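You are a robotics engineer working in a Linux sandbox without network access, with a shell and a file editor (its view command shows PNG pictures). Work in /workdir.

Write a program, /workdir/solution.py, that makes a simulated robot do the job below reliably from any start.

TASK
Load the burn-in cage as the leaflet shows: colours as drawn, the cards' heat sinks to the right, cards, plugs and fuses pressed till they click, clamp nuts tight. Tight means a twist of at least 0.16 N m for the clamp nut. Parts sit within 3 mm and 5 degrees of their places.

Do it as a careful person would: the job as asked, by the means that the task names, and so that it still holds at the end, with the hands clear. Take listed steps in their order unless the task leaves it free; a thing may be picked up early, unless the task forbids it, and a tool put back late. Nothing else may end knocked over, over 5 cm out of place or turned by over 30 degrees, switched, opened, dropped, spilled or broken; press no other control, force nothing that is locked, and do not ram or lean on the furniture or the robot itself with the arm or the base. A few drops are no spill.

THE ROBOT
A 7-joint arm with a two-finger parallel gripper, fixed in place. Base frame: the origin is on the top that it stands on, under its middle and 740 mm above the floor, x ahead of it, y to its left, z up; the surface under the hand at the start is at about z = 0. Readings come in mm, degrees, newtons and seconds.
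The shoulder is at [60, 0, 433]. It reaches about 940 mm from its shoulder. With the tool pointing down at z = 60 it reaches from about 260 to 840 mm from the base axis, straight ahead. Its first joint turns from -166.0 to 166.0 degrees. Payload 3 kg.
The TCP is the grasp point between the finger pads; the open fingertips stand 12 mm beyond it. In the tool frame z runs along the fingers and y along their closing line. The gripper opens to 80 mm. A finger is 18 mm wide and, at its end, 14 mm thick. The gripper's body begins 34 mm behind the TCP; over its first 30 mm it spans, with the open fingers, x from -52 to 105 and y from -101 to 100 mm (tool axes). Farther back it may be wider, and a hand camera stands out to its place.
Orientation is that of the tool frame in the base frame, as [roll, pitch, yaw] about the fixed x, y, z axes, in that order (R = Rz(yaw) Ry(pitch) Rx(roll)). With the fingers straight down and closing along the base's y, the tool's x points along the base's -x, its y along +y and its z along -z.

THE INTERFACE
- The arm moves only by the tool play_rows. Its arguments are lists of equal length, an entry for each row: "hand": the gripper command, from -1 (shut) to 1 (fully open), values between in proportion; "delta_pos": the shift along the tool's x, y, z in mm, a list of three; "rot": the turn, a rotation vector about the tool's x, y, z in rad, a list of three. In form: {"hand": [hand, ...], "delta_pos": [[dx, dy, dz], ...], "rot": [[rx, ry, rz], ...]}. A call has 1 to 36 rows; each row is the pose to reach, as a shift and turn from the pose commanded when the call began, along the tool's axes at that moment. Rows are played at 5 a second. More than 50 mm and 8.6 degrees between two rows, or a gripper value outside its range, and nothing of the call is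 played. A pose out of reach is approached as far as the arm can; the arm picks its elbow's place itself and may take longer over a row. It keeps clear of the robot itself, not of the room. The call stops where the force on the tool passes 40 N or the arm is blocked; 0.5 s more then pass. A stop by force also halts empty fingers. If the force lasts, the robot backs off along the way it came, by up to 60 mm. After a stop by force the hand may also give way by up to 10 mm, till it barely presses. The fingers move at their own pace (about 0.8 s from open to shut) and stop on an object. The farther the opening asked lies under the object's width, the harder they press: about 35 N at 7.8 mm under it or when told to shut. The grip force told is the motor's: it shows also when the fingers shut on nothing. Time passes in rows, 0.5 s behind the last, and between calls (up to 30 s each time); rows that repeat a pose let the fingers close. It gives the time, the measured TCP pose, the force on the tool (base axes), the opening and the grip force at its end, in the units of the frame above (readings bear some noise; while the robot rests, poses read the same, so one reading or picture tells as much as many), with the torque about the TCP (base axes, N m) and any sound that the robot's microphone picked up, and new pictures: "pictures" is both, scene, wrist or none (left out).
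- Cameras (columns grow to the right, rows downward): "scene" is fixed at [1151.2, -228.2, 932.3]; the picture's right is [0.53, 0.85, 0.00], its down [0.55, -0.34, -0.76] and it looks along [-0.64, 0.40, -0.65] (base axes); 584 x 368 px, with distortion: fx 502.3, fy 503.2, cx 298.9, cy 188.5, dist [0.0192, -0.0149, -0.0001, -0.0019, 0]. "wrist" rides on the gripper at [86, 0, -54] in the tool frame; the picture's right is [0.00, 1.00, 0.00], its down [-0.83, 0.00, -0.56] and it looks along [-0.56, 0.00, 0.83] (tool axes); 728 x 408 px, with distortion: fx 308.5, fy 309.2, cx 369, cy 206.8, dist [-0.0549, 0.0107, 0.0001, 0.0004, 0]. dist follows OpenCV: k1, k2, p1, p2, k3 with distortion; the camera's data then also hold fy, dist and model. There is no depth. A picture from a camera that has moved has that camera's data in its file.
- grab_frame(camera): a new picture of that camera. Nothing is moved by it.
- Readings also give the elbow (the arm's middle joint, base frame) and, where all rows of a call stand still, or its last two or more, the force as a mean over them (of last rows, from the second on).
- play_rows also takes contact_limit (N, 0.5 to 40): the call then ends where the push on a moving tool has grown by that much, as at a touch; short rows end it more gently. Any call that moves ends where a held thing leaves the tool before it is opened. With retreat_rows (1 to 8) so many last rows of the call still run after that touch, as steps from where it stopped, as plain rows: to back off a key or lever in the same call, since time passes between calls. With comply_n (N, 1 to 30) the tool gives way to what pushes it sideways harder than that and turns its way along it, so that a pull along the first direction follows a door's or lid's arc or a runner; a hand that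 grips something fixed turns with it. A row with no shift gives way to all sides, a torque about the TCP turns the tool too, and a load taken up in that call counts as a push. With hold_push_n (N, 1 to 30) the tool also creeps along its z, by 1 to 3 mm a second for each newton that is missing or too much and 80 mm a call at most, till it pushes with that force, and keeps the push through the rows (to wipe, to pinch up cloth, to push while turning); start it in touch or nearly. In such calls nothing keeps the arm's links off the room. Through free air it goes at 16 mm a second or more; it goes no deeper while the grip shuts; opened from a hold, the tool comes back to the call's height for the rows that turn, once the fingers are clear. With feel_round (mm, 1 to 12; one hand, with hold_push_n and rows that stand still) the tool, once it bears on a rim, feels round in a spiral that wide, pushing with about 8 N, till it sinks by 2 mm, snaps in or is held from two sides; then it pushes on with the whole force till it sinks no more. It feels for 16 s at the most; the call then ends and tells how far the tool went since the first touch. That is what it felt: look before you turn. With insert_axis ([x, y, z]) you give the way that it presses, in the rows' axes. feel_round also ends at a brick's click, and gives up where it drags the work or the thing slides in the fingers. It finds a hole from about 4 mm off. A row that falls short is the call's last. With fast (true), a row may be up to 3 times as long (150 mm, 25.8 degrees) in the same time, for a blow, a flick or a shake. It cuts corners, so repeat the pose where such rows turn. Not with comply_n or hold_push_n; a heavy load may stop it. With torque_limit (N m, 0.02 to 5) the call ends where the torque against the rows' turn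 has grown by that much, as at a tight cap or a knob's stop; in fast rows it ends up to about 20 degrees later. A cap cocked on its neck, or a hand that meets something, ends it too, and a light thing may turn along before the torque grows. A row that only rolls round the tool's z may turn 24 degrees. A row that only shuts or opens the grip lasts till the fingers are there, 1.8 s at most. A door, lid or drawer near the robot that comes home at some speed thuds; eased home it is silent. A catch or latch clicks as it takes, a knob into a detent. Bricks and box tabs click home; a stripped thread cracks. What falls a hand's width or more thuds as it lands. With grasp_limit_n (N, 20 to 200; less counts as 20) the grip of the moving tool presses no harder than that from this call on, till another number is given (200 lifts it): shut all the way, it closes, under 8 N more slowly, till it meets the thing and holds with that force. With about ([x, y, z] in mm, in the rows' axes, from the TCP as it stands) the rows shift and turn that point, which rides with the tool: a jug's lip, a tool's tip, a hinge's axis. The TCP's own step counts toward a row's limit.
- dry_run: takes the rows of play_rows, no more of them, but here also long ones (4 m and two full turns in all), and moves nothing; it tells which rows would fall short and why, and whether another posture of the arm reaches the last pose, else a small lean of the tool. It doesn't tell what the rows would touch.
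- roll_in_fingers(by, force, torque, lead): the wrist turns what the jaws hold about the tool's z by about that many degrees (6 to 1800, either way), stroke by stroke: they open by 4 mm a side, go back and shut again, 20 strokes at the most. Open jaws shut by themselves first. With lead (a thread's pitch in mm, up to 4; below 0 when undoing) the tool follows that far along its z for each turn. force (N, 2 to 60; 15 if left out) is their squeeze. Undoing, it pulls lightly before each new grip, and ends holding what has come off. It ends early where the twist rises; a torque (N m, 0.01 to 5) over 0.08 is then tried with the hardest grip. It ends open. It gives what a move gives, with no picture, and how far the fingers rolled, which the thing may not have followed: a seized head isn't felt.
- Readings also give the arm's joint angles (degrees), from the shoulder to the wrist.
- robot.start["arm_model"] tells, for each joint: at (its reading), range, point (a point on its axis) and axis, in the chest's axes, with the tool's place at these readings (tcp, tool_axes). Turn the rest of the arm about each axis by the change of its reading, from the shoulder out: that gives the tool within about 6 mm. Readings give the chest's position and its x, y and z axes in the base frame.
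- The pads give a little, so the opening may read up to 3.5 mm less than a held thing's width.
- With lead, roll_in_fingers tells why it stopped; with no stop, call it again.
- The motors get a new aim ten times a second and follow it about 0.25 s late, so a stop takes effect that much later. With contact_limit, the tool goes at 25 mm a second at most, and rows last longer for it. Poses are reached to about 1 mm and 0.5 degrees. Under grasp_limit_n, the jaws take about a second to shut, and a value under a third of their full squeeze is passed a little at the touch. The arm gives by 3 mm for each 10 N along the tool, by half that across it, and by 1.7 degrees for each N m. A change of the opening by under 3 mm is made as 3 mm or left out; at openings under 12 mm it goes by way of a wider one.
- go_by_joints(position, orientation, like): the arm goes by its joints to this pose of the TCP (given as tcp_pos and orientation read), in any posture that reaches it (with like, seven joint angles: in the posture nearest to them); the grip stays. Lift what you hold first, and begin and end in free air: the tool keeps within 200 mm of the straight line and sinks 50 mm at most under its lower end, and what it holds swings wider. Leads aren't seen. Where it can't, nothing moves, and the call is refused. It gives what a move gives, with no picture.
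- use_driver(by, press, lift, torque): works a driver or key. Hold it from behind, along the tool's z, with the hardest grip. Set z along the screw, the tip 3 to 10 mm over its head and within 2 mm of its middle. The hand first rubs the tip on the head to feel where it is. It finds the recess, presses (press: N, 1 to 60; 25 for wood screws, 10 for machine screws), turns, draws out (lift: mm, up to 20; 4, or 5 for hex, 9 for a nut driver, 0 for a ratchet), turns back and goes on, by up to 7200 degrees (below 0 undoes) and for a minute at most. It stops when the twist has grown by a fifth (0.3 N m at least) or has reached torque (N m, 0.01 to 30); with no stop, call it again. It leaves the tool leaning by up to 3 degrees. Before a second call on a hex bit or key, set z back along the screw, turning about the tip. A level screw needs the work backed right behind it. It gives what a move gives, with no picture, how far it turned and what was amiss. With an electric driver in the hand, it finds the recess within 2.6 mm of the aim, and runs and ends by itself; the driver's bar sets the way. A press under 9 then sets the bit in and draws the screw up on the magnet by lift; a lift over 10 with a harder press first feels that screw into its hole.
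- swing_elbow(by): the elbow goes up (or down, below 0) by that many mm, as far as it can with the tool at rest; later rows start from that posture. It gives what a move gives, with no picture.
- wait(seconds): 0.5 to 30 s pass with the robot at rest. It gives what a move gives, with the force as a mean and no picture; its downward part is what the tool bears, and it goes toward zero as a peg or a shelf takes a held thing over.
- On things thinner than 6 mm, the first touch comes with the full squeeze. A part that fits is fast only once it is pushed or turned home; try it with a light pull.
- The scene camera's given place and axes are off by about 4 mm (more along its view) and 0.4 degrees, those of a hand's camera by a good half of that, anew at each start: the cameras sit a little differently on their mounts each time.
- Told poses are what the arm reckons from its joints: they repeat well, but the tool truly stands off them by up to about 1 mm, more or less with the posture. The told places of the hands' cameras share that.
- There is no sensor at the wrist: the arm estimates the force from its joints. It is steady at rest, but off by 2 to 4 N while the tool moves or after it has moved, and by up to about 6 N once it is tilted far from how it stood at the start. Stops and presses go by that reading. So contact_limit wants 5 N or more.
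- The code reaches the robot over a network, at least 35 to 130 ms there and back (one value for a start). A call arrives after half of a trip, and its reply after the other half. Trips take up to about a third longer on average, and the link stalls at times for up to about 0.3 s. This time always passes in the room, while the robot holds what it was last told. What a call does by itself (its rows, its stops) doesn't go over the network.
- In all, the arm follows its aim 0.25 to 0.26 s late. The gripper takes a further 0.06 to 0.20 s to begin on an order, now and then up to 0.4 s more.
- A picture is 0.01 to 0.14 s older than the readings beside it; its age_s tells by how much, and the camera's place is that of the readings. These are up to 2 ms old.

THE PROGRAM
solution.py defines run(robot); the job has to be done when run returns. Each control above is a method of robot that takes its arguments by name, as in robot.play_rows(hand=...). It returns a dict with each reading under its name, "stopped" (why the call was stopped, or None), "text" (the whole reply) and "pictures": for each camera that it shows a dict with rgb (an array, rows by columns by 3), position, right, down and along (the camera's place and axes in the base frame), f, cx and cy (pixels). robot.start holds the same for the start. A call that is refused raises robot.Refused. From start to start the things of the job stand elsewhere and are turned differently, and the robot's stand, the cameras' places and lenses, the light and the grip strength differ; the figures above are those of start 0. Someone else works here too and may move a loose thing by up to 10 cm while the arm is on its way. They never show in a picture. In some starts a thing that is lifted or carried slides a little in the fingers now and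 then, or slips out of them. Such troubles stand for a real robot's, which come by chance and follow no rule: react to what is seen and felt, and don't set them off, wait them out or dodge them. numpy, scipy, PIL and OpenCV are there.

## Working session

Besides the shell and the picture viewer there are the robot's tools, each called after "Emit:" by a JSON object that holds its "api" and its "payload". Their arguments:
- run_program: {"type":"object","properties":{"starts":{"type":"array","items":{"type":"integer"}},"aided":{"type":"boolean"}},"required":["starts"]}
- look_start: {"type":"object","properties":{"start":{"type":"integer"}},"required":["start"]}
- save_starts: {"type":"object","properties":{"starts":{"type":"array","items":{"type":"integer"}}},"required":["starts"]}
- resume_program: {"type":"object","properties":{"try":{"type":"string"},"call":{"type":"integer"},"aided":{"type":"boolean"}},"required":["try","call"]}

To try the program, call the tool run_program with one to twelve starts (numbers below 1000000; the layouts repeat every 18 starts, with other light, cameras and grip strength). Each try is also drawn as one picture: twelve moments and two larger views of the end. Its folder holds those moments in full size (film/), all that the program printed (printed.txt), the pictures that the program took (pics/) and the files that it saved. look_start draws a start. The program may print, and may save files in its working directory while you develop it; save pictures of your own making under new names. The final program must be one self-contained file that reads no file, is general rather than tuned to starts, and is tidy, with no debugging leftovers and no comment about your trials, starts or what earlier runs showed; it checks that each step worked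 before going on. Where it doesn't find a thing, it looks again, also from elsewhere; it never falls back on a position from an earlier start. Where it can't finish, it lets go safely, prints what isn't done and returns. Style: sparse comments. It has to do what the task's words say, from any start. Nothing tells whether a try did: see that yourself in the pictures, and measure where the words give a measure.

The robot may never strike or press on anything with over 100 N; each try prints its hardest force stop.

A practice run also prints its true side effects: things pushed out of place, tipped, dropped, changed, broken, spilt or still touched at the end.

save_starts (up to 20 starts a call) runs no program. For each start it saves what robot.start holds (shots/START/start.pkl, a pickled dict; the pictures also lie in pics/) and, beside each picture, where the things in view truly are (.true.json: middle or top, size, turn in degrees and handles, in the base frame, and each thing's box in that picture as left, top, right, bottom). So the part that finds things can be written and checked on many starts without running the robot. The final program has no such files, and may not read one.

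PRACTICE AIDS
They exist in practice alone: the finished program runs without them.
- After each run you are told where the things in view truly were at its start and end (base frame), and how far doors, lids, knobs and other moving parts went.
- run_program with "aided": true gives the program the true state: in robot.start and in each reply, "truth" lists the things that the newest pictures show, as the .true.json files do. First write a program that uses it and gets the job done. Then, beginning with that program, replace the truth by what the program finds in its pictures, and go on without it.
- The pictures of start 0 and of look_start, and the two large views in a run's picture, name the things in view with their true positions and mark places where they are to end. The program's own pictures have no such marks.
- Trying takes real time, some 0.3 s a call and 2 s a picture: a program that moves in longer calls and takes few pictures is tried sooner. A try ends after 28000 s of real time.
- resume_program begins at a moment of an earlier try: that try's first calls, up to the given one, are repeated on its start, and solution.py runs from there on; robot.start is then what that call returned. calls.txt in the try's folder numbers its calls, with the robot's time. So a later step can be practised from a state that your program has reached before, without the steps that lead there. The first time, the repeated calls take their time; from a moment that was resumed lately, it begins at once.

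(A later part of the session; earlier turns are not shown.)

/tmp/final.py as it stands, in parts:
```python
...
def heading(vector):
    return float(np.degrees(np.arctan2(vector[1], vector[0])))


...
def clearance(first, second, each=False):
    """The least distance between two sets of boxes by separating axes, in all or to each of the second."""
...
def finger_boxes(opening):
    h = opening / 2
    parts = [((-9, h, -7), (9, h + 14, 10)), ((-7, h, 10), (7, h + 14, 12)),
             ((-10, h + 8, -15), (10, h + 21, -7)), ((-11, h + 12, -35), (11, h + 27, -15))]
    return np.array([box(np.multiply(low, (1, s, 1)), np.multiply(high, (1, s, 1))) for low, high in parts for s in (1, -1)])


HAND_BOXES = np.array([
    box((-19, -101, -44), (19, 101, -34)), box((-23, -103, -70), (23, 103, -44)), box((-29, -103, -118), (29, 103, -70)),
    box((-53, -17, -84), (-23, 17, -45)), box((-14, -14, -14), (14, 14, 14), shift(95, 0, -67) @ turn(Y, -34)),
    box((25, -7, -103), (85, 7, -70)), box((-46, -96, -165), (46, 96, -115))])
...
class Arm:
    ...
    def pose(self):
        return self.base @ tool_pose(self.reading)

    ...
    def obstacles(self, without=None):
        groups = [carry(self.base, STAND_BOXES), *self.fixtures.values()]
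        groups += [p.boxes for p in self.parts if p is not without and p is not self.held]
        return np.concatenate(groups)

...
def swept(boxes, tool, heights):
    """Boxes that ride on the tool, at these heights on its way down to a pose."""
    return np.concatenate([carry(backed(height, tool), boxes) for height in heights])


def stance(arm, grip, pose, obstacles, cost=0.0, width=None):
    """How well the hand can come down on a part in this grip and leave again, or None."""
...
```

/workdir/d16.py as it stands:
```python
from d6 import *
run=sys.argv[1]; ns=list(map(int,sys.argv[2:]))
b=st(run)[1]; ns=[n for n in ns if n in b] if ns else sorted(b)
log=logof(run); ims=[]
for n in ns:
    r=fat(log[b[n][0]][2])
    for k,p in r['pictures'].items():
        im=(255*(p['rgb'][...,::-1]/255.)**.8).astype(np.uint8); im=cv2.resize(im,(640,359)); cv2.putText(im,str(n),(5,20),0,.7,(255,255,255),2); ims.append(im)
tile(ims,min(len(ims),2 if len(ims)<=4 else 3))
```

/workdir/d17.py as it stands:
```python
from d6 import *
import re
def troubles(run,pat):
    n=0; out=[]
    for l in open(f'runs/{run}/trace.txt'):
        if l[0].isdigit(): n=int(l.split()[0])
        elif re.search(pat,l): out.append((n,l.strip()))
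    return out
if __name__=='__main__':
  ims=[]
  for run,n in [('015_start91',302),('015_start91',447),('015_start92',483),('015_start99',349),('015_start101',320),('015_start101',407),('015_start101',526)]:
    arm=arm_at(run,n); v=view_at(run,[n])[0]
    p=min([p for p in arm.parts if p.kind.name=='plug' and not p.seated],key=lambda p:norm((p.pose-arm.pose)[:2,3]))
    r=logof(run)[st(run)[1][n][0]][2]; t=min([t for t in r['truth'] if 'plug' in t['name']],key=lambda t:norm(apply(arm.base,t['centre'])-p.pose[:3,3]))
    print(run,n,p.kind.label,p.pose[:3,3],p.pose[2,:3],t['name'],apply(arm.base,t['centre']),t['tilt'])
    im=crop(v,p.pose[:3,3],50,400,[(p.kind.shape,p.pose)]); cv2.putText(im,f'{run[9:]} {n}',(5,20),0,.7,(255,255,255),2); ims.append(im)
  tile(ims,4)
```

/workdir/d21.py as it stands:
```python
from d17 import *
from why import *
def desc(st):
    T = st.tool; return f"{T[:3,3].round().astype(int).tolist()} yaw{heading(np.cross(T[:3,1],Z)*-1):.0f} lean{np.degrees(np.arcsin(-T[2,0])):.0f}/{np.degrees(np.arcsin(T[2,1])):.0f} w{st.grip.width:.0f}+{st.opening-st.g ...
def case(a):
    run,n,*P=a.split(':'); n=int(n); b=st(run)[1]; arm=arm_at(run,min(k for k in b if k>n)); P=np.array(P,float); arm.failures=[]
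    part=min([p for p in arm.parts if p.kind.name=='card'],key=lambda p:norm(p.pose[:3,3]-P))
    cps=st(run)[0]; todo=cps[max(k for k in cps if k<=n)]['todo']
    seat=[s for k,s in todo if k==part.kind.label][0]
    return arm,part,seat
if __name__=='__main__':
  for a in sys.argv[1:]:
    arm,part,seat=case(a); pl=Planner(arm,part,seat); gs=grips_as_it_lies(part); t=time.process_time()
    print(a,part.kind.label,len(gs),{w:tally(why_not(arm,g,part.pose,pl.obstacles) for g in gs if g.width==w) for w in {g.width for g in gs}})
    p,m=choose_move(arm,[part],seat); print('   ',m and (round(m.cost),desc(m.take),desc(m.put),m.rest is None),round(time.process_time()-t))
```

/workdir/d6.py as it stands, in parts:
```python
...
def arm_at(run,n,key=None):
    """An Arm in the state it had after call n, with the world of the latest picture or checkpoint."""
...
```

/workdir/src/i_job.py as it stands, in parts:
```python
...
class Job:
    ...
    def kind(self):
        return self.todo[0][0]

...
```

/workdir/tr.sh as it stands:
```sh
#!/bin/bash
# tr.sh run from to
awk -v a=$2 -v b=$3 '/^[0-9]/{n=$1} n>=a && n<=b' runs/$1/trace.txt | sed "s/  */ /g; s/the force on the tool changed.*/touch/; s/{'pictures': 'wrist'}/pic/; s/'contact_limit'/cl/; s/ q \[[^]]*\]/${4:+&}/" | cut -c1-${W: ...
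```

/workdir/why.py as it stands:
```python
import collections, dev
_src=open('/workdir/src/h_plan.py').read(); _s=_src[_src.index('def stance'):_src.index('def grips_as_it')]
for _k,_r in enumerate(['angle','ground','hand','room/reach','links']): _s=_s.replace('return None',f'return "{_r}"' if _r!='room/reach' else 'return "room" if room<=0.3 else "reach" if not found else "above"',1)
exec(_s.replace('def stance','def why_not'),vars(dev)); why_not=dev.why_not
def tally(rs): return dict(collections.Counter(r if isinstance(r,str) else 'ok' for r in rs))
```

```bash
cd /workdir && grep -n "force on the tool\|40 N\|passe" runs/026_start256/trace.txt | cut -c1-260; python3 d16.py 026_start247 $(seq 425 434) $(seq 474 481) 2>&1 | tail -2
```

```text
75:65 play t140 [-0.3 -4.9 80.1] F [-0.  1. -1.] o 11.8 q [ 55  27   0 160  -1  -6  56] {'contact_limit': 7} stopped in row 16: the force on the tool changed by as much as was asked; the commanded pose now lies on the row's line, as far along as the tool got
104:84 play t175 [-0.4 79.1 84.8] F [ 1. -1. -3.] o 11.8 q [  62   29    0  148    0    3 -118] {'contact_limit': 7} stopped in row 15: the force on the tool changed by as much as was asked; the commanded pose now lies on the row's line, as far along as the to
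131:101 play t211 [-80.4  37.5 122.7] F [0. 0. 0.] o 39.2 q [ 72  16  -2 163  -4   0  74] {'contact_limit': 7} stopped in row 23: the force on the tool changed by as much as was asked; the commanded pose now lies on the row's line, as far along as the tool got
133:102 play t214 [-80.2  38.2 117.5] F [1. 0. 1.] o 39.2 q [ 72  18  -2 162  -4  -1  74] {'contact_limit': 25} heard: snap; stopped in row 11: the force on the tool changed by as much as was asked; the commanded pose now lies on the row's line, as far along a
159:118 play t245 [-48.   41.9 121.7] F [ 0.  0. -0.] o 11.5 q [ 70  20  -2 148 -14  33  -9] {'contact_limit': 7} stopped in row 23: the force on the tool changed by as much as was asked; the commanded pose now lies on the row's line, as far along as the tool 
161:119 play t248 [-47.9  42.8 116.3] F [0. 0. 2.] o 11.5 q [ 70  21  -2 147 -14  33  -8] {'contact_limit': 25} heard: snap; stopped in row 10: the force on the tool changed by as much as was asked; the commanded pose now lies on the row's line, as far along a
187:135 play t280 [-15.7  38.  123.2] F [-0.  1.  1.] o 39.2 q [ 60  18   0 158  -7   3  67] {'contact_limit': 7} stopped in row 22: the force on the tool changed by as much as was asked; the commanded pose now lies on the row's line, as far along as the tool 
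189:136 play t283 [-15.3  38.2 117.3] F [1. 1. 1.] o 39.2 q [ 61  19  -1 158  -7   2  67] {'contact_limit': 25} heard: snap; stopped in row 11: the force on the tool changed by as much as was asked; the commanded pose now lies on the row's line, as far along a
217:154 play t321 [ 18.4  36.9 122.3] F [-0.  1.  1.] o 39.2 q [  49   20    8  151   24   17 -148] {'contact_limit': 7} stopped in row 22: the force on the tool changed by as much as was asked; the commanded pose now lies on the row's line, as far along as th
219:155 play t324 [ 19.7  37.9 117. ] F [2. 2. 1.] o 39.2 q [  48   21    8  150   24   17 -148] {'contact_limit': 25} heard: snap; stopped in row 11: the force on the tool changed by as much as was asked; the commanded pose now lies on the row's line, as far 
247:173 play t356 [ 47.8  37.6 122.4] F [ 0.  1. -0.] o 39.2 q [  52   20    0  153   -6    6 -122] {'contact_limit': 7} stopped in row 22: the force on the tool changed by as much as was asked; the commanded pose now lies on the row's line, as far along as th
249:174 play t359 [ 48.6  37.8 117.7] F [2. 1. 1.] o 39.2 q [  53   22    0  152   -7    5 -121] {'contact_limit': 25} heard: snap; stopped in row 11: the force on the tool changed by as much as was asked; the commanded pose now lies on the row's line, as far 
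281:196 play t401 [ 85.3  37.2 121.2] F [ 0.  1. -1.] o 39.2 q [  37   25    8  137   21   35 -155] {'contact_limit': 7} stopped in row 23: the force on the tool changed by as much as was asked; the commanded pose now lies on the row's line, as far along as th
283:197 play t404 [ 86.3  38.1 116.1] F [1. 0. 2.] o 39.2 q [  37   26    8  137   21   35 -154] {'contact_limit': 25} heard: snap; stopped in row 11: the force on the tool changed by as much as was asked; the commanded pose now lies on the row's line, as far 
307:214 play t433 [164.5 -64.4  38.6] F [0. 1. 2.] o 23.3 q [ 32  38   0 143   2  -1  30] {'contact_limit': 5} stopped in row 8: the force on the tool changed by as much as was asked; the commanded pose now lies on the row's line, as far along as the tool got
333:231 play t461 [-79.5 -39.7  70.9] F [-1. -0.  1.] o 15.2 q [  85   33  -28  165  -46  -21 -166] {'contact_limit': 7} stopped in row 7: the force on the tool changed by as much as was asked; the commanded pose now lies on the row's line, as far along as the
335:232 play t463 [-79.7 -39.7  69.6] F [-1.  1. -2.] o 15.2 q [  85   34  -28  165  -45  -22 -166] {'contact_limit': 25} heard: snap; stopped in row 7: the force on the tool changed by as much as was asked; the commanded pose now lies on the row's line, as fa
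392:270 play t531 [-47.6 -39.7  71. ] F [-1.  1.  0.] o 15.2 q [  72   31  -21  164  -39  -17 -178] {'contact_limit': 7} stopped in row 7: the force on the tool changed by as much as was asked; the commanded pose now lies on the row's line, as far along as the
394:271 play t532 [-48.  -40.2  69.6] F [ 1. -1.  2.] o 15.2 q [  72   32  -21  164  -39  -18 -178] {'contact_limit': 25} heard: snap; stopped in row 5: the force on the tool changed by as much as was asked; the commanded pose now lies on the row's line, as fa
422:289 play t564 [-15.6 -40.1  70.9] F [-0. -1.  4.] o 15.2 q [ 55  29  -2 164  -4 -13 -33] {'contact_limit': 7} stopped in row 7: the force on the tool changed by as much as was asked; the commanded pose now lies on the row's line, as far along as the tool g
424:290 play t565 [-15.7 -40.   69.6] F [-2.  1. -0.] o 15.2 q [ 55  29  -2 164  -4 -13 -33] {'contact_limit': 25} heard: snap; stopped in row 4: the force on the tool changed by as much as was asked; the commanded pose now lies on the row's line, as far along
445:304 play t596 [ 210.5 -145.    17. ] F [ 1. -0.  2.] o 23.3 q [ 20  42   0 140   0  -2  19] {'contact_limit': 5} stopped in row 9: the force on the tool changed by as much as was asked; the commanded pose now lies on the row's line, as far along as the too
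495:336 play t659 [ 16.3 -42.4  70.6] F [-1.  2.  2.] o 15.2 q [ 41  32   0 163 -17 -21 -33] {'contact_limit': 7} stopped in row 7: the force on the tool changed by as much as was asked; the commanded pose now lies on the row's line, as far along as the tool g
497:337 play t661 [ 16.  -42.1  69.6] F [1. 2. 0.] o 15.2 q [ 41  32   0 163 -17 -21 -33] {'contact_limit': 25} heard: snap; stopped in row 8: the force on the tool changed by as much as was asked; the commanded pose now lies on the row's line, as far along as
562:388 play t769 [210.3 -49.7  25.5] F [-1. -0.  2.] o 29.2 q [ 43  43  -6 132  31   7  98] {'contact_limit': 5} stopped in row 8: the force on the tool changed by as much as was asked; the commanded pose now lies on the row's line, as far along as the tool g
614:422 play t836 [ 48.1 -41.1  70.8] F [-0.  0.  1.] o 15.2 q [ 33  32   4 160 -14 -16 -39] {'contact_limit': 7} stopped in row 7: the force on the tool changed by as much as was asked; the commanded pose now lies on the row's line, as far along as the tool g
616:423 play t839 [ 48.  -41.4  69.6] F [-0.  2.  1.] o 15.2 q [ 34  32   4 160 -14 -17 -39] {'contact_limit': 25} heard: snap; stopped in row 8: the force on the tool changed by as much as was asked; the commanded pose now lies on the row's line, as far along
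675:463 play t909 [ 79.9 -42.6  70.6] F [-1. -2.  7.] o 15.2 q [ 29  32   4 156 -19 -13 -39] {'contact_limit': 7} stopped in row 7: the force on the tool changed by as much as was asked; the commanded pose now lies on the row's line, as far along as the tool g
677:464 play t911 [ 80.  -42.7  69.5] F [1. 2. 1.] o 15.2 q [ 29  32   4 156 -19 -14 -39] {'contact_limit': 25} heard: snap; stopped in row 8: the force on the tool changed by as much as was asked; the commanded pose now lies on the row's line, as far along as
710:487 play t947 [-45.4 -77.9  53. ] F [-0. -0.  1.] o 8.9 q [ 66  30  -8 156 152  25  88] {'contact_limit': 7} stopped in row 6: the force on the tool changed by as much as was asked; the commanded pose now lies on the row's line, as far along as the tool go
720:495 play t963 [-45.  -74.6  59.2] F [-0.  1.  2.] o 0.0 q [ 56  29   0 166   3  -8  -7] {'contact_limit': 10} stopped in row 13: the force on the tool changed by as much as was asked; the commanded pose now lies on the row's line, as far along as the tool 
722:496 play t964 [-45.  -74.3  59.1] F [2. 1. 4.] o 0.0 q [ 56  29   0 166   3  -8  -7] {'contact_limit': 22} stopped in row 6: the force on the tool changed by as much as was asked; the commanded pose now lies on the row's line, as far along as the tool got
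724:497 play t967 [-43.2 -72.6  59. ] F [0. 1. 2.] o 0.0 q [ 58  30  -1 166   3  -8  -6] {'contact_limit': 35} heard: snap; stops so far: 1, the hardest at 40 N; stopped in row 8: the force on the tool passed its limit at 40 N (the readings are from after the 
726:498 play t968 [-44.6 -72.8  93.1] F [ 0.  0. -1.] o 0.0 q [ 59  20  -2 170   3  -2  -7]  stops so far: 1, the hardest at 40 N
727:499 play t970 [-44.7 -72.9 137.6] F [-0.  1. -0.] o 0.0 q [ 65   6  -9 173   1   8  -5] {'pictures': 'wrist'} stops so far: 1, the hardest at 40 N
731:500 go_b t972 [-36.  -61.4 188. ] F [ 1.  0. -0.] o 0.0 q [ 84  -8 -33 173 -17  22   7]  stops so far: 1, the hardest at 40 N
732:501 go_b t974 [163.8 -29.9 172.3] F [-0.  1.  0.] o 0.0 q [ 55  15 -17 146  -9  22  40]  stops so far: 1, the hardest at 40 N
733:502 go_b t975 [315.3 -45.   92. ] F [-0. -0.  1.] o 0.0 q [ 25  39   0 120   0  21  71]  stops so far: 1, the hardest at 40 N
734:503 play t976 [315.2 -44.8  92.7] F [ 1. -0.  0.] o 50.3 q [ 25  39   0 120   0  21  71] {'pictures': 'wrist'} stops so far: 1, the hardest at 40 N
736:504 play t978 [315.  -44.7  48.7] F [-0.  2. -1.] o 20.4 q [ 25  45   0 117   0  18  71] {'pictures': 'wrist'} stops so far: 1, the hardest at 40 N
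738:505 play t980 [315.4 -44.9  22.4] F [1. 1. 0.] o 20.4 q [ 25  49   0 115   0  16  71] {'contact_limit': 7} stops so far: 1, the hardest at 40 N
739:506 play t981 [315.4 -44.9  22.3] F [0. 0. 0.] o 8.9 q [ 25  49   0 115   0  16  71]  stops so far: 1, the hardest at 40 N
740:507 play t983 [314.8 -45.   69.1] F [ 1.  1. -2.] o 8.9 q [ 26  42   0 119   0  19  71]  stops so far: 1, the hardest at 40 N
741:508 go_b t986 [188.8 -23.2 129.4] F [ 0.  1. -1.] o 8.9 q [ 36  24   1 140  50  16  11]  stops so far: 1, the hardest at 40 N
742:509 go_b t988 [ 45.1 -77.8 161.4] F [2. 2. 0.] o 8.9 q [ 46   6   2 162  99  12 -49]  stops so far: 1, the hardest at 40 N
743:510 go_b t989 [ 45.3 -78.2 111. ] F [-1.  1.  1.] o 8.9 q [ 50  19  -3 155 117  15 -69]  stops so far: 1, the hardest at 40 N
744:511 play t990 [ 45.3 -78.3 111.1] F [-1.  1.  1.] o 8.9 q [ 50  19  -3 155 117  15 -69] {'pictures': 'wrist'} stops so far: 1, the hardest at 40 N
747:512 play t992 [ 45.5 -78.5  68.2] F [-1.  1.  2.] o 8.9 q [ 52  28  -6 150 126  19 -79] {'pictures': 'wrist'} stops so far: 1, the hardest at 40 N
750:513 play t994 [ 45.3 -77.8  60.3] F [-0.  0.  0.] o 8.9 q [ 52  30  -6 149 127  19 -80]  stops so far: 1, the hardest at 40 N
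751:514 play t995 [ 45.6 -78.3  53.3] F [-0.  1.  0.] o 8.9 q [ 52  32  -7 148 128  20 -81] {'contact_limit': 7} stops so far: 1, the hardest at 40 N; stopped in row 6: the force on the tool changed by as much as was asked; the commanded pose now lies on the r
753:515 play t996 [ 45.7 -78.2  53.3] F [-0.  1.  1.] o 14.8 q [ 52  32  -7 148 128  20 -81]  stops so far: 1, the hardest at 40 N
754:516 play t998 [ 44.9 -87.1  80. ] F [-1.  1. -1.] o 14.8 q [ 51  26  -6 152 124  18 -78]  stops so far: 1, the hardest at 40 N
756:517 play t999 [ 45.  -87.   79.9] F [-1.  1. -1.] o 0.0 q [ 51  26  -6 152 124  18 -78]  stops so far: 1, the hardest at 40 N
757:518 go_b t1002 [  65.  -131.6   87.7] F [-1.  1. -0.] o 0.0 q [ 46  24  -3 158  60   6 -54]  stops so far: 1, the hardest at 40 N
758:519 go_b t1004 [ 45.3 -75.   96.7] F [ 0.  0. -0.] o 0.0 q [ 41  22   1 164   3  -6 -36]  stops so far: 1, the hardest at 40 N
759:520 play t1006 [ 44.3 -74.7  71.9] F [1. 2. 1.] o 0.0 q [ 41  28   1 162   3 -10 -36]  stops so far: 1, the hardest at 40 N
760:521 play t1008 [ 45.  -74.7  60.7] F [-1.  1.  1.] o 0.0 q [ 41  31   1 161   3 -12 -36] {'contact_limit': 10} stops so far: 1, the hardest at 40 N; stopped in row 11: the force on the tool changed by as much as was asked; the commanded pose now lies on th
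762:522 play t1011 [ 45.3 -74.3  57.9] F [-2. -1.  5.] o 0.0 q [ 41  32   1 161   2 -12 -36] {'contact_limit': 22} heard: snap; stops so far: 1, the hardest at 40 N; stopped in row 8: the force on the tool changed by as much as was asked; the commanded pose no
764:523 play t1012 [ 45.  -75.2  93. ] F [-0.  1. -1.] o 0.0 q [ 41  23   1 164   2  -7 -36]  stops so far: 1, the hardest at 40 N
765:524 play t1014 [ 44.9 -74.8 137.3] F [-1.  1. -0.] o 0.0 q [ 42  11   0 168   2   1 -35] {'pictures': 'wrist'} stops so far: 1, the hardest at 40 N
769:525 go_b t1016 [ 45.4 -74.8 187.4] F [ 0.  1. -0.] o 0.0 q [ 40  -2   2 170   2  12 -35]  stops so far: 1, the hardest at 40 N
770:526 go_b t1018 [156.   13.9 160.2] F [-1.  1. -0.] o 0.0 q [ 36  18   4 144   0  18 -88]  stops so far: 1, the hardest at 40 N
771:527 go_b t1020 [259.9  69.6  99.1] F [-1.  0.  0.] o 0.0 q [  36   39    2  118   -3   23 -140]  stops so far: 1, the hardest at 40 N
772:528 play t1021 [259.8  69.7  99.3] F [-1.  0.  0.] o 50.3 q [  36   39    2  118   -3   23 -140] {'pictures': 'wrist'} stops so far: 1, the hardest at 40 N
774:529 play t1023 [259.6  70.2  55.8] F [-0.  1.  1.] o 28.1 q [  36   45    2  115   -4   20 -139] {'pictures': 'wrist'} stops so far: 1, the hardest at 40 N
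776:530 play t1025 [259.4  70.3  29.3] F [-0.  1.  1.] o 28.1 q [  36   49    2  113   -5   18 -138] {'contact_limit': 7} stops so far: 1, the hardest at 40 N
777:531 play t1026 [259.3  70.2  29.2] F [0. 0. 2.] o 17.4 q [  36   49    2  113   -5   18 -138]  stops so far: 1, the hardest at 40 N
778:532 play t1028 [259.3  70.1  85.4] F [ 0.  1. -2.] o 17.4 q [  36   41    2  117   -3   22 -140]  stops so far: 1, the hardest at 40 N
779:533 go_b t1030 [259.5  70.  195.2] F [-0.  2. -1.] o 17.4 q [  36   26    2  121   -2   32 -141]  stops so far: 1, the hardest at 40 N
780:534 go_b t1033 [124.3  76.  201.7] F [ 0.  3. -1.] o 17.4 q [ 44  14   4 141  -1  25 -41]  stops so far: 1, the hardest at 40 N
781:535 go_b t1036 [  0.4  37.2 199. ] F [ 0.  1. -1.] o 17.4 q [ 55   2   4 160   0  18  58]  stops so far: 1, the hardest at 40 N
782:536 play t1037 [  0.5  37.2 198.9] F [ 0.  1. -1.] o 17.4 q [ 55   2   4 160   0  18  58] {'pictures': 'wrist'} stops so far: 1, the hardest at 40 N
785:537 play t1038 [  0.6  37.4 155.9] F [-0.  0.  0.] o 17.4 q [ 56  11   3 159  -2  10  60] {'pictures': 'wrist'} stops so far: 1, the hardest at 40 N
788:538 play t1040 [  0.4  37.2 147.9] F [-0.  1.  2.] o 17.4 q [ 56  13   2 158  -2   9  61]  stops so far: 1, the hardest at 40 N
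789:539 play t1043 [  0.6  37.4 127.8] F [-1.  1.  1.] o 17.4 q [ 57  18   2 157  -3   6  61] {'contact_limit': 7} stops so far: 1, the hardest at 40 N; stopped in row 13: the force on the tool changed by as much as was asked; the commanded pose now lies on th
791:540 play t1044 [  0.6  37.3 127.7] F [-1.  1. -0.] o 27.4 q [ 57  18   2 157  -3   6  61]  stops so far: 1, the hardest at 40 N
792:541 play t1046 [  0.2  37.4 155.7] F [-1.  0. -1.] o 27.4 q [ 56  11   3 159  -2  10  60]  stops so far: 1, the hardest at 40 N
793:542 play t1047 [  0.   36.7 200.4] F [-0.  1. -0.] o 27.4 q [ 55   2   4 160   0  18  59] {'pictures': 'wrist'} stops so far: 1, the hardest at 40 N
797:543 go_b t1051 [ 74.  100.5 180.5] F [-0.  1.  1.] o 27.4 q [ 51  16   4 142  -1  22 -43]  stops so far: 1, the hardest at 40 N
798:544 go_b t1054 [152.7 145.4 145.4] F [-0.  0.  1.] o 27.4 q [  49   30    2  125   -2   25 -145]  stops so far: 1, the hardest at 40 N
799:545 go_b t1055 [153.2 145.   95.7] F [-0.  1.  0.] o 27.4 q [  51   37    0  122    0   20 -147]  stops so far: 1, the hardest at 40 N
800:546 play t1057 [153.1 145.   95.8] F [-0.  1.  0.] o 49.6 q [  51   37    0  122    0   20 -147] {'pictures': 'wrist'} stops so far: 1, the hardest at 40 N
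802:547 play t1058 [153.2 145.2  51.8] F [ 0.  1. -0.] o 33.7 q [  50   44    1  119   -2   17 -148] {'pictures': 'wrist'} stops so far: 1, the hardest at 40 N
804:548 play t1060 [152.8 145.5  25.7] F [ 2.  1. -0.] o 33.7 q [  49   48    1  117   -4   15 -149] {'contact_limit': 7} stops so far: 1, the hardest at 40 N
805:549 play t1061 [152.8 145.5  25.8] F [ 2.  1. -0.] o 22.2 q [  49   48    1  117   -4   15 -149]  stops so far: 1, the hardest at 40 N
806:550 play t1063 [152.6 144.8  73.9] F [ 0.  1. -0.] o 22.2 q [  50   40    1  121   -2   19 -150]  stops so far: 1, the hardest at 40 N
807:551 go_b t1065 [ 17.7 124.3 197.4] F [1. 1. 0.] o 22.2 q [  65   12   -2  144   -1   24 -165]  stops so far: 1, the hardest at 40 N
808:552 go_b t1066 [-108.4   37.3  253.9] F [-1.  1.  0.] o 22.2 q [  77  -16   -2  167   -1   29 -179]  stops so far: 1, the hardest at 40 N
809:553 go_b t1068 [-108.1   37.3  204.4] F [0. 2. 0.] o 22.2 q [  77   -4   -2  168    0   17 -180]  stops so far: 1, the hardest at 40 N
810:554 play t1068 [-108.1   37.3  204.3] F [ 0.  2. -0.] o 22.2 q [  77   -4   -2  168    0   17 -180] {'pictures': 'wrist'} stops so far: 1, the hardest at 40 N
813:555 play t1070 [-107.9   37.2  161.2] F [-1. -0.  2.] o 22.2 q [  77    6   -1  166    2    8 -181] {'pictures': 'wrist'} stops so far: 1, the hardest at 40 N
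816:556 play t1072 [-107.9   37.2  152.8] F [-0.  1.  0.] o 22.2 q [  76    8   -1  166    2    6 -181]  stops so far: 1, the hardest at 40 N
817:557 play t1074 [-108.4   36.9  144.9] F [-0.  1.  2.] o 21.8 q [  75   10    0  165    2    4 -181] {'contact_limit': 7} stops so far: 1, the hardest at 40 N; stopped in row 6: the force on the tool changed by as much as was asked; the commanded pose now l
819:558 roll t1137 [-108.6   37.   142.2] F [ 0.  1. -0.] o 34.8 q [ 92  12  -9 164  33   5 106] {'by': 1800, 'force': 20, 'torque': 0.28, 'lead': 0.8} stops so far: 1, the hardest at 40 N; fingers rolled: 1210.0; strokes: 7
821:559 roll t1197 [-108.    36.1  139.7] F [-0.  0.  1.] o 34.8 q [ 91  13  -8 164  33   3 117] {'by': 1800, 'force': 20, 'torque': 0.28, 'lead': 0.8} stops so far: 1, the hardest at 40 N; fingers rolled: 910.0; strokes: 6
823:560 roll t1232 [-108.3   35.1  140.5] F [0. 0. 0.] o 34.0 q [ 61  12   7 165 -27   3  10] {'by': 1800, 'force': 20, 'torque': 0.28, 'lead': 0.8} stops so far: 1, the hardest at 40 N; fingers rolled: 205.0; strokes: 4; stopped: the twist at the wrist rose t
825:561 play t1232 [-108.3   35.1  140.5] F [0. 0. 0.] o 34.0 q [ 61  12   7 165 -27   3  10]  stops so far: 1, the hardest at 40 N
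826:562 play t1234 [-108.1   35.2  140.5] F [ 0.  1. -0.] o 34.0 q [ 57  12   9 164 -31   3   0]  stops so far: 1, the hardest at 40 N
827:563 play t1236 [-108.2   35.2  175.1] F [-1.  1. -0.] o 34.0 q [ 42   3  31 168  -7   9 -17]  stops so far: 1, the hardest at 40 N
828:564 play t1237 [-108.    34.6  220.1] F [ 0. -0. -1.] o 34.0 q [ 45 -10  34 168  18  20 -34] {'pictures': 'wrist'} stops so far: 1, the hardest at 40 N
832:565 go_b t1239 [-58.1 122.8 224.4] F [-1. -0.  1.] o 34.0 q [ 42   4  29 152  12  23 -55]  stops so far: 1, the hardest at 40 N
833:566 go_b t1240 [ 35.3 177.7 203.3] F [-1.  1.  0.] o 34.0 q [ 44  18  18 135   8  26 -77]  stops so far: 1, the hardest at 40 N
834:567 go_b t1241 [150.5 190.6 156.4] F [-0.  1.  2.] o 34.0 q [ 43  33  10 119   2  28 -98]  stops so far: 1, the hardest at 40 N
835:568 go_b t1243 [266.  164.7  95.6] F [-1.  2.  1.] o 34.0 q [  44   47    0  102    0   31 -121]  stops so far: 1, the hardest at 40 N
836:569 play t1244 [265.7 163.8  95.3] F [-1.  1.  1.] o 50.3 q [  44   47    0  102    0   31 -121] {'pictures': 'wrist'} stops so far: 1, the hardest at 40 N
838:570 play t1245 [266.  163.6  51.3] F [0. 1. 1.] o 33.3 q [  44   53    1   99   -1   28 -121] {'pictures': 'wrist'} stops so far: 1, the hardest at 40 N
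840:571 play t1247 [265.8 164.1  25.3] F [0. 1. 1.] o 33.3 q [  44   57    1   96   -1   27 -120] {'contact_limit': 7} stops so far: 1, the hardest at 40 N
841:572 play t1248 [265.9 164.   25.3] F [0. 0. 1.] o 22.2 q [  44   57    1   96   -1   27 -120]  stops so far: 1, the hardest at 40 N
842:573 play t1250 [265.7 163.9  73.3] F [ 1.  1. -2.] o 22.2 q [  43   50    1  100   -2   30 -120]  stops so far: 1, the hardest at 40 N
843:574 go_b t1252 [196.  113.  152.9] F [ 0.  2. -1.] o 22.2 q [  47   30   -1  124    1   26 -105]  stops so far: 1, the hardest at 40 N
844:575 go_b t1253 [107.6  37.2 203.4] F [1. 1. 0.] o 22.2 q [ 50   9  -3 148   1  23 -89]  stops so far: 1, the hardest at 40 N
845:576 play t1254 [107.8  37.2 203.4] F [ 1.  1. -0.] o 22.2 q [ 50   9  -3 148   1  23 -89] {'pictures': 'wrist'} stops so far: 1, the hardest at 40 N
848:577 play t1256 [107.8  36.2 160.2] F [1. 1. 1.] o 22.2 q [ 49  16  -2 147   2  16 -90] {'pictures': 'wrist'} stops so far: 1, the hardest at 40 N
851:578 play t1257 [107.9  36.5 151.4] F [1. 1. 1.] o 22.2 q [ 49  18  -2 147   2  15 -90]  stops so far: 1, the hardest at 40 N
852:579 play t1259 [108.   36.3 144.4] F [0. 2. 1.] o 21.8 q [ 49  19  -2 147   2  14 -90] {'contact_limit': 7} stops so far: 1, the hardest at 40 N; stopped in row 6: the force on the tool changed by as much as was asked; the commanded pose now lies on the ro
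854:580 roll t1321 [107.9  36.7 142. ] F [-0.  1. -0.] o 35.9 q [ 78  23 -25 145  32  17 120] {'by': 1800, 'force': 20, 'torque': 0.28, 'lead': 0.8} stops so far: 1, the hardest at 40 N; fingers rolled: 1130.0; strokes: 7
856:581 roll t1381 [108.2  37.1 139.7] F [0. 1. 0.] o 34.8 q [ 78  23 -25 144  32  18 120] {'by': 1800, 'force': 20, 'torque': 0.28, 'lead': 0.8} stops so far: 1, the hardest at 40 N; fingers rolled: 900.0; strokes: 6
858:582 roll t1406 [107.8  36.6 139.8] F [ 1.  0. -0.] o 35.1 q [ 60  21 -10 146  13  15  65] {'by': 1800, 'force': 20, 'torque': 0.28, 'lead': 0.8} stops so far: 1, the hardest at 40 N; fingers rolled: 148.0; strokes: 3; stopped: the twist at the wrist rose t
860:583 play t1406 [107.8  36.6 139.8] F [ 1.  0. -0.] o 35.1 q [ 60  21 -10 146  13  15  65]  stops so far: 1, the hardest at 40 N
861:584 play t1408 [107.3  36.7 139.7] F [1. 1. 0.] o 35.1 q [ 57  20  -8 146  10  14  56]  stops so far: 1, the hardest at 40 N
862:585 play t1409 [107.4  36.5 174.8] F [ 2.  2. -0.] o 35.1 q [ 59  14 -10 147   6  19  58]  stops so far: 1, the hardest at 40 N
863:586 play t1411 [107.3  37.3 219.7] F [ 1.  1. -0.] o 35.1 q [ 60   6 -12 148   2  26  61] {'pictures': 'wrist'} stops so far: 1, the hardest at 40 N
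865:587 play t1412 [107.2  37.2 239.4] F [-0.  2. -0.] o 35.1 q [ 60   3 -12 148   0  29  63]  stops so far: 1, the hardest at 40 N
866:588 play t1414 [107.2  37.3 239.5] F [ 1.  1. -0.] o 79.9 q [ 60   3 -12 148   0  29  63]  stops so far: 1, the hardest at 40 N
```

View /workdir/v/a.png

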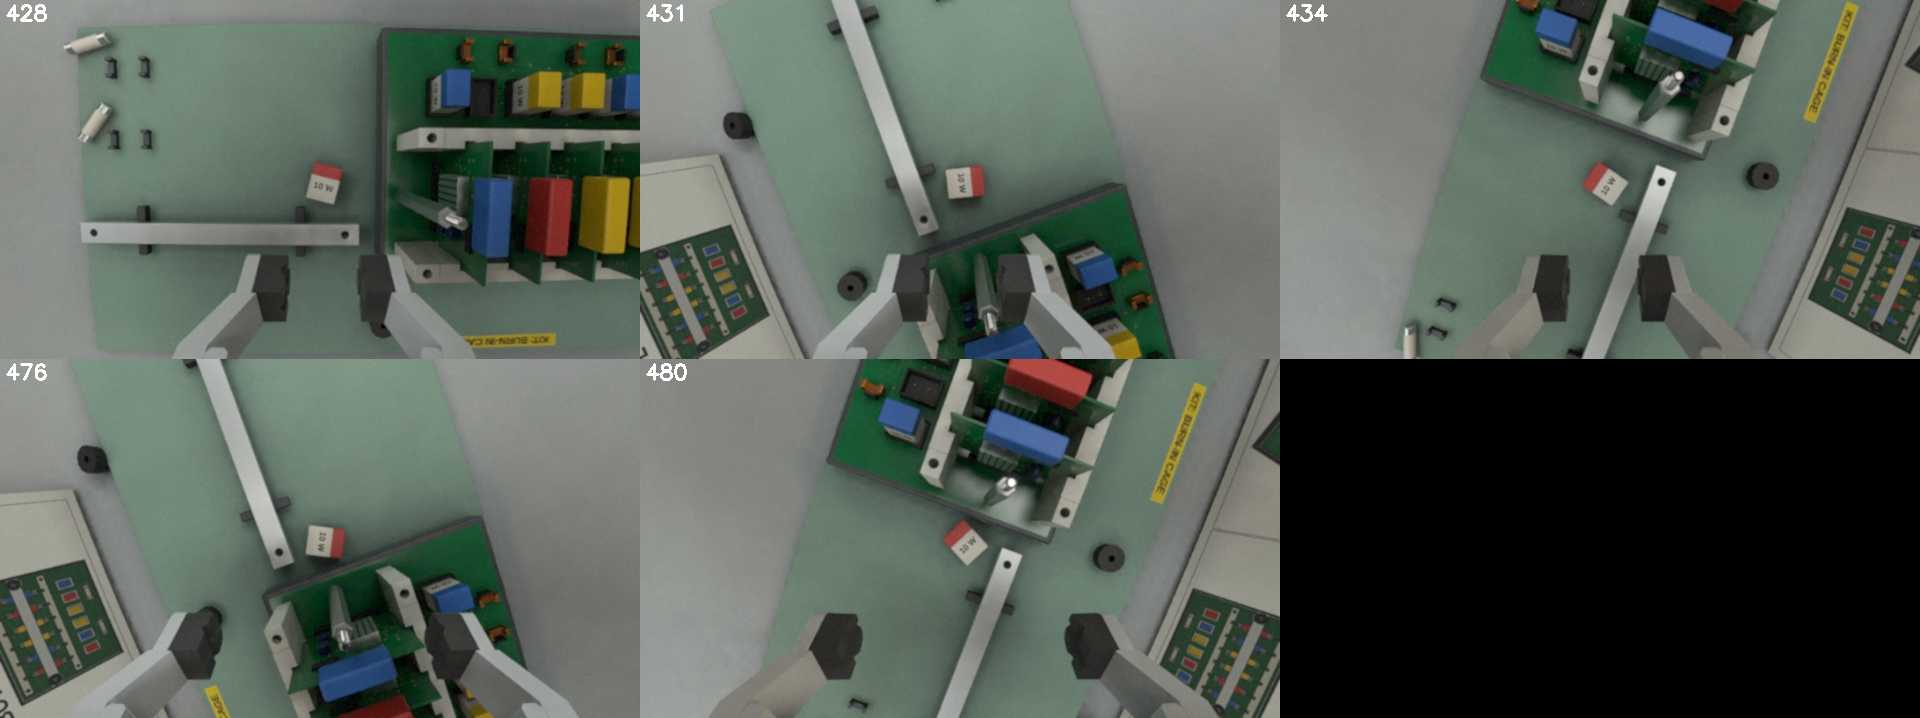

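```bash
cd /workdir && cat > d33.py <<'EOF'
from d6 import *
import dev
run='026_start247'
for n in (434,480,527):
    arm=arm_at(run,n); p=[p for p in arm.parts if p.kind.name=='plug' and not p.seated][0]
    print(n,p.pose[:3,3],p.pose[:3,:3].round(2).tolist())
    obs=arm.obstacles(without=p)
    names=['stand']*4+[k for k,v in arm.fixtures.items() for _ in v]+[q.kind.name for q in arm.parts if q is not p for _ in q.kind.boxes]
    if n==434: print([(B[:3,3].round().tolist(),B[3,:3].round().tolist()) for B in arm.fixtures['clutter']])
    for g in p.kind.grips:
        for same in p.kind.same:
            tool=p.pose@same@g.pose
            if tool[2,2]<-.8:
                f=clearance(swept(finger_boxes(g.width+3),tool,(0,14,28,50)),obs,each=True); h=clearance(swept(HAND_BOXES,tool,(0,30,70)),obs,each=True)
                if n==434 or min(f.min(),h.min())>-3: print('  w',g.width,'yaw',round(heading(-tool[:,0])),'lean',round(np.degrees(np.arcsin(tool[2,0]))),'z',tool[2,3].round(),'F',names[f.argmin()],f.min().round(1),'H',names[h.argmin()],h.min().round(1),bool(stance(arm,g,p.pose@same,obs)))
EOF
python3 d33.py; cat ev_cover.py; cat ev_shove.py
```

```text
434 [168.98  27.37  15.89] [[0.0, 0.97, -0.25], [0.0, -0.25, -0.97], [-1.0, 0.0, -0.0]]
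[([-375.0, 176.0, 12.0], [2.0, 2.0, 4.0]), ([330.0, 87.0, 12.0], [5.0, 4.0, 4.0]), ([190.0, 86.0, 12.0], [4.0, 6.0, 4.0]), ([330.0, 54.0, 12.0], [6.0, 4.0, 4.0]), ([190.0, 54.0, 12.0], [5.0, 4.0, 4.0]), ([-174.0, 18.0, 12.0], [4.0, 27.0, 4.0]), ([-211.0, 18.0, 12.0], [27.0, 4.0, 4.0]), ([-248.0, 18.0, 12.0], [26.0, 4.0, 4.0]), ([-318.0, 18.0, 12.0], [28.0, 4.0, 4.0]), ([-356.0, 18.0, 12.0], [27.0, 4.0, 4.0]), ([355.0, -10.0, 12.0], [8.0, 3.0, 4.0]), ([324.0, -10.0, 12.0], [8.0, 2.0, 4.0]), ([-357.0, -21.0, 12.0], [5.0, 4.0, 4.0]), ([354.0, -72.0, 12.0], [8.0, 2.0, 4.0]), ([324.0, -72.0, 12.0], [8.0, 2.0, 4.0])]
  w 24 yaw 75 lean 0 z 25.0 F cage 7.5 H cage -26.5 False
  w 24 yaw 75 lean 20 z 24.0 F cage 10.0 H guide -23.4 False
  w 24 yaw 75 lean -20 z 24.0 F cage 2.1 H card -24.7 False
  w 24 yaw -105 lean 0 z 25.0 F cage 7.5 H cage -26.5 False
  w 24 yaw -105 lean -20 z 24.0 F cage 10.0 H guide -23.4 False
  w 24 yaw -105 lean 20 z 24.0 F cage 2.1 H card -24.7 False
  w 30 yaw 165 lean 0 z 25.0 F clutter -0.4 H cage -0.1 False
  w 30 yaw 165 lean 20 z 24.0 F bar 1.0 H cage -19.4 False
  w 30 yaw 165 lean -20 z 24.0 F clutter -2.0 H cage 22.6 False
  w 30 yaw -15 lean 0 z 25.0 F clutter -0.4 H card -20.4 False
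  w 30 yaw -15 lean -20 z 24.0 F bar 1.0 H card -29.1 False
  w 30 yaw -15 lean 20 z 24.0 F clutter -2.0 H cage -11.5 False
  w 24 yaw 75 lean 0 z 30.0 F cage 9.1 H cage -26.5 False
  w 24 yaw -105 lean 0 z 30.0 F cage 9.1 H cage -26.5 False
  w 30 yaw 165 lean 0 z 30.0 F clutter 1.9 H cage -0.1 False
  w 30 yaw -15 lean 0 z 30.0 F clutter 1.9 H card -20.4 False
  w 24 yaw 75 lean -27 z 25.0 F cage 1.0 H card -25.6 False
  w 24 yaw 75 lean -33 z 24.0 F cage -1.4 H guide -32.0 False
  w 24 yaw -105 lean 27 z 25.0 F cage 1.0 H card -25.6 False
  w 24 yaw -105 lean 33 z 24.0 F cage -1.4 H guide -32.0 False
480 [146.62  31.3   15.97] [[-0.0, 0.89, -0.46], [0.0, -0.46, -0.89], [-1.0, -0.0, -0.0]]
  w 30 yaw 153 lean -20 z 24.0 F bar -0.7 H cage -2.8 False
527 [139.65  56.94  16.03] [[-0.0, 0.99, -0.11], [0.0, -0.11, -0.99], [-1.0, -0.0, -0.0]]
from d21 import *
import multiprocessing as mp
cv2.setNumThreads(1)
RUNS=dict(A='020_start192',B='020_start183',C='020_start185',D='016_start122',E='016_start117',F='016_start119')
STEP=dict(nut=18,fuse=15,plug=13,bar=16)
@functools.cache
def scene(stand,name):
    run=RUNS[stand]; cps=st(run)[0]; n=min(k for k,v in cps.items() if 19-len(v['todo'])==STEP[name])
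    arm=arm_at(run,n); arm.failures=[]; label,seat=cps[n]['todo'][0]
    part=[p for p in arm.parts if p.kind is KINDS[label] and not p.seated][0]
    return arm,part,seat
def draw_pose(name,part,arm,rng,far):
    region=dict(nut=(95,295,95,210),fuse=(285,430,-185,40),plug=(100,325,-135,40),bar=(255,265,65,75))[name]
    for _ in range(1000):
        p=np.array([rng.uniform(*region[:2]),rng.uniform(*region[2:]),0])
        if far: p+=apply(turn(Z,rng.uniform(0,360)),X*rng.uniform(30,100))
        rest=part.kind.lays[rng.integers(len(part.kind.lays)) if name in ('plug','nut') else 0]
        pose=shift(*p[:2],ground(p))@turn(Z,rng.uniform(0,360) if name!='bar' else rng.normal(0,15))@rest
        q=Part(part.kind,pose)
        if np.ptp(ground(q.blocker[1]))<1 and ground(p)<10 and clearance(q.boxes,arm.obstacles(without=part))>0.5: return pose
def one(c):
    stand,name,seed,far=c; arm,part,seat=scene(stand,name); rng=np.random.default_rng(seed)
    part.pose=draw_pose(name,part,arm,rng,far); t=time.process_time(); how='ok'
    p,m=choose_move(arm,[part],seat)
    if not m: how='skew'; p,m=choose_move(arm,[part],seat,True)
    if not m: m=way_to_shove(arm,part); how='shove' if m else 'NONE'
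    return c,how,part.pose,m and m.cost,time.process_time()-t
if __name__=='__main__':
    name,n,far=sys.argv[1],int(sys.argv[2]),int(sys.argv[3]); stands=sys.argv[4] if len(sys.argv)>4 else 'ABCDEF'
    with mp.Pool(2) as p: R=p.map(one,[(s,name,k,far) for s in stands for k in range(n)],10)
    for s in stands:
        rs=[r for r in R if r[0][0]==s]; print(s,dict(collections.Counter(r[1] for r in rs)),'cpu',round(max(r[4] for r in rs)),' '.join(f"{r[1][:2]}#{r[0][2]}({r[2][0,3]:.0f},{r[2][1,3]:.0f},{wrap(heading(r[2][:,0]),180):.0f},{r[2][2,2]:.0f})" for r in rs if r[1]!='ok'))
from d21 import *
for run,n,i,seat in pickle.load(open('fallen.pkl','rb')):
    if f'{run[9:]}:{n}' in ('74:213','74:303','81:262'):
        arm=arm_at(run,n); arm.failures=[]; part=arm.parts[i]; t=time.process_time()
        m=way_to_shove(arm,part); print(run,n,part.pose[:3,3],part.pose[2,:3],arm.shoulder[:2,3],m and (m.cost,m.take.tool[:3,3],m.put.tool[:3,3],m.take.tool[2,2]),time.process_time()-t)
```

```bash
cd /workdir && for x in "244 325 336" "246 292 301" "250 332 340" "251 325 337" "256 300 344"; do set -- $x; echo "== $1"; W=150 ./tr.sh 026_start$1 $2 $3 | grep -v go_b | cut -c1-150 | tail -14; done
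```

```text
== 244
326 play t679 [ 15.7 -41.1 68.9] F [ 0. -0. -0.] o 15.2 {cl: 25} heard: snap; stopped in row 8: touch
# pushed -0.6295725410197761 1
327 play t681 [ 15.7 -41.1 68.9] F [-0. -2. -0.] o 19.2 
328 play t682 [ 15.8 -40.6 96.8] F [-1. -1. 1.] o 19.2 
329 play t684 [ 15.4 -41.2 141.7] F [ 0. -1. -0.] o 19.2 pic 
# sits yellow plug [-0.67 -0.27 -0.43] [-0.5 -0.05 0.18] 0.93
# CHECKPOINT 329 step 12
# move red plug 52 [198, 30, 26] yaw158 lean-38/0 w24+3 c6.8 [251, 2, 30] yaw60 lean-28/-0 w24+10 c2.9
334 play t704 [197.9 29.4 95.8] F [-2. -1. -1.] o 50.2 pic 
# sight red plug [187.14 33.91 15.99] [0.17 0.19] 1.0
335 play t705 [197.4 30.1 51.9] F [-1. -1. -1.] o 27.2 pic 
# sight red plug [187.2 33.96 15.95] [0.08 0.05] 1.0
336 play t707 [197.7 29.9 28.8] F [-0. -2. -1.] o 27.2 {cl: 7} stopped in row 7: touch
# TROUBLE the fingers met something at the red plug
== 246
293 play t570 [-15.9 -40.2 69.5] F [2. 0. 2.] o 19.1 
294 play t572 [-16.1 -40.6 97.6] F [ 2. 0. -1.] o 19.2 
295 play t573 [-16.3 -40.7 142.5] F [-0. -2. -1.] o 19.2 pic 
# sits yellow plug [-0.04 -0.3 0.23] [-0.03 -0. 0.12] 0.93
# CHECKPOINT 295 step 11
# move yellow plug 46 [107, -128, 21] yaw137 lean-8/5 w24+5 c1.6 [195, -35, 25] yaw-0 lean-0/0 w24+10 c0.0
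297 play t590 [ 101.8 -133.1 90.7] F [0. 1. 1.] o 50.2 pic 
# sight yellow plug [ 106.17 -126.58 12.32] [0.23 4.75] 1.0
298 play t591 [ 99.9 -134.5 70.2] F [1. 0. 1.] o 29.2 pic 
# sight yellow plug [ 106.73 -126.9 10.72] [1.73 0.95] 0.48
299 play t594 [ 106.1 -128.7 19.5] F [ 1. -2. 1.] o 29.2 {cl: 7} 
300 play t596 [ 106.3 -128.7 19.4] F [ 1. -1. 0.] o 0.0 
301 play t597 [ 106.3 -128.7 19.4] F [ 1. -1. 0.] o 29.0 
# TROUBLE the yellow plug was not gripped well
== 250
332 play t677 [ 80.2 -42.2 69.7] F [ 1. -0. 1.] o 15.2 {cl: 25} heard: snap; stopped in row 7: touch
# pushed -0.6870634266539071 1
333 play t678 [ 80. -41.6 70.9] F [ 1. -1. 1.] o 18.9 
334 play t680 [ 79.9 -41.2 98.2] F [-0. 0. -1.] o 19.1 
335 play t681 [ 79.8 -41.8 143.6] F [ 1. 1. -1.] o 19.1 pic 
# sits blue plug [ 0.08 -0.34 0.48] [-0.59 0.02 0.01] 1.0
# CHECKPOINT 335 step 14
# move fuse 5 [389, -64, 23] yaw66 lean12/0 w38+10 c2.9 [-45, -78, 54] yaw90 lean-18/0 w38+10 c2.4
338 play t687 [389.3 -63.6 93. ] F [-0. 1. 0.] o 50.2 pic 
# sight fuse [388.71 -66.98 13.15] [1.01 1.03] 0.86
339 play t688 [389.9 -64.6 49.6] F [-0. 1. 0.] o 47.1 pic 
# sight fuse [388.52 -67.03 13.17] [0.19 0.36] 0.81
340 play t690 [389.5 -65.1 26.3] F [-0. 2. -1.] o 47.1 {cl: 7} stopped in row 7: touch
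# TROUBLE the fingers met something at the fuse
== 251
326 play t644 [169. 60.1 152.6] F [-1. 1. -0.] o 26.3 pic 
329 play t648 [144.5 39.8 152.6] F [ 1. 2. -1.] o 26.3 pic 
332 play t652 [196.6 43.7 152.5] F [1. 0. 2.] o 26.3 pic 
# sight red plug [171.32 32.27 15.99] [0.21 0.23] 0.99
# shove [206, 30, 25] yaw-4 lean25/0 w0+0 c2.4 [170, 32, 25] yaw-4 lean25/0 w0+0 c0.8
333 play t660 [196.6 43.6 152.4] F [1. 0. 2.] o 0.0 
336 play t669 [206.6 29.8 24.5] F [-0. 0. -1.] o 0.0 {cl: 6} 
337 play t672 [170.5 32.6 25. ] F [-0. -1. -0.] o 0.0 {cl: 9} 
# TROUBLE no red plug lay where it could be gripped
== 256
335 play t657 [ 16.2 -42.3 80.7] F [-1. -0. 2.] o 15.2 
336 play t659 [ 16.3 -42.4 70.6] F [-1. 2. 2.] o 15.2 {cl: 7} stopped in row 7: touch
# set in yellow plug [ 0.19 -0.34 0.68]
337 play t661 [ 16. -42.1 69.6] F [1. 2. 0.] o 15.2 {cl: 25} heard: snap; stopped in row 8: touch
# pushed -0.31877943602845704 1
338 play t662 [ 16. -42.1 69.4] F [-0. 1. 0.] o 19.2 
339 play t664 [ 16.1 -41.8 97.2] F [-0. -0. -0.] o 19.2 
340 play t665 [ 16.2 -42. 142.4] F [-1. 0. 0.] o 19.2 pic 
# sits yellow plug [ 0.22 -0.22 -0.06] [-0.43 -0.12 0.21] 0.93
# CHECKPOINT 340 step 12
# move red plug 28 [228, -65, 25] yaw-114 lean27/0 w24+10 c2.6 [215, -47, 39] yaw-150 lean-53/-0 w24+10 c4.2
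344 play t678 [227.7 -65. 94.9] F [-1. -1. 1.] o 50.3 pic 
# sight red plug [233.26 -53.05 15.97] [0. 0.] 0.0
# TROUBLE the red plug is not where it was
```

```bash
cd /workdir && sed -i "s/region=dict(nut=(95,295,95,210),fuse=(285,430,-185,40),plug=(100,325,-135,40),bar=(255,265,65,75))\[name\]/region=dict(nut=(95,295,95,210),fuse=(285,430,-185,40),plug=(100,325,-135,40) if not os.environ.get('POCKET') else (135,205,-20,50),bar=(255,265,65,75))[name]/; 1s/^/import os\n/" ev_cover.py && time POCKET=1 python3 ev_cover.py plug 20 0 2>&1 | cut -c1-420; python3 - <<'EOF'
from d21 import *
for s,r in dict(A='020_start192',B='020_start183',C='020_start185',D='016_start122',E='016_start117',F='016_start119').items():
    a=arm_at(r,min(st(r)[0])); print(s,a.base[:2,3].round(),round(heading(a.base[:,0])))
EOF
```

```text
A {'ok': 18, 'shove': 1, 'NONE': 1} cpu 13 sh#7(156,41,2,0) NO#13(140,46,41,0)
B {'ok': 19, 'shove': 1} cpu 11 sh#7(156,41,2,0)
C {'ok': 18, 'shove': 1, 'NONE': 1} cpu 11 sh#7(156,41,2,0) NO#13(140,46,41,0)
D {'ok': 19, 'shove': 1} cpu 10 sh#7(156,41,2,0)
E {'ok': 19, 'shove': 1} cpu 18 sh#7(156,41,2,0)
F {'ok': 18, 'shove': 2} cpu 10 sh#7(156,41,2,0) sh#19(164,45,22,0)
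A [-255. -287.] 0
B [-355. -288.] 0
C [494. 364.] -180
D [449. 309.] 179
E [494. 364.] -135
F [-254. -288.] 45
real	5m14.589s
user	10m2.680s
sys	0m0.732s
```

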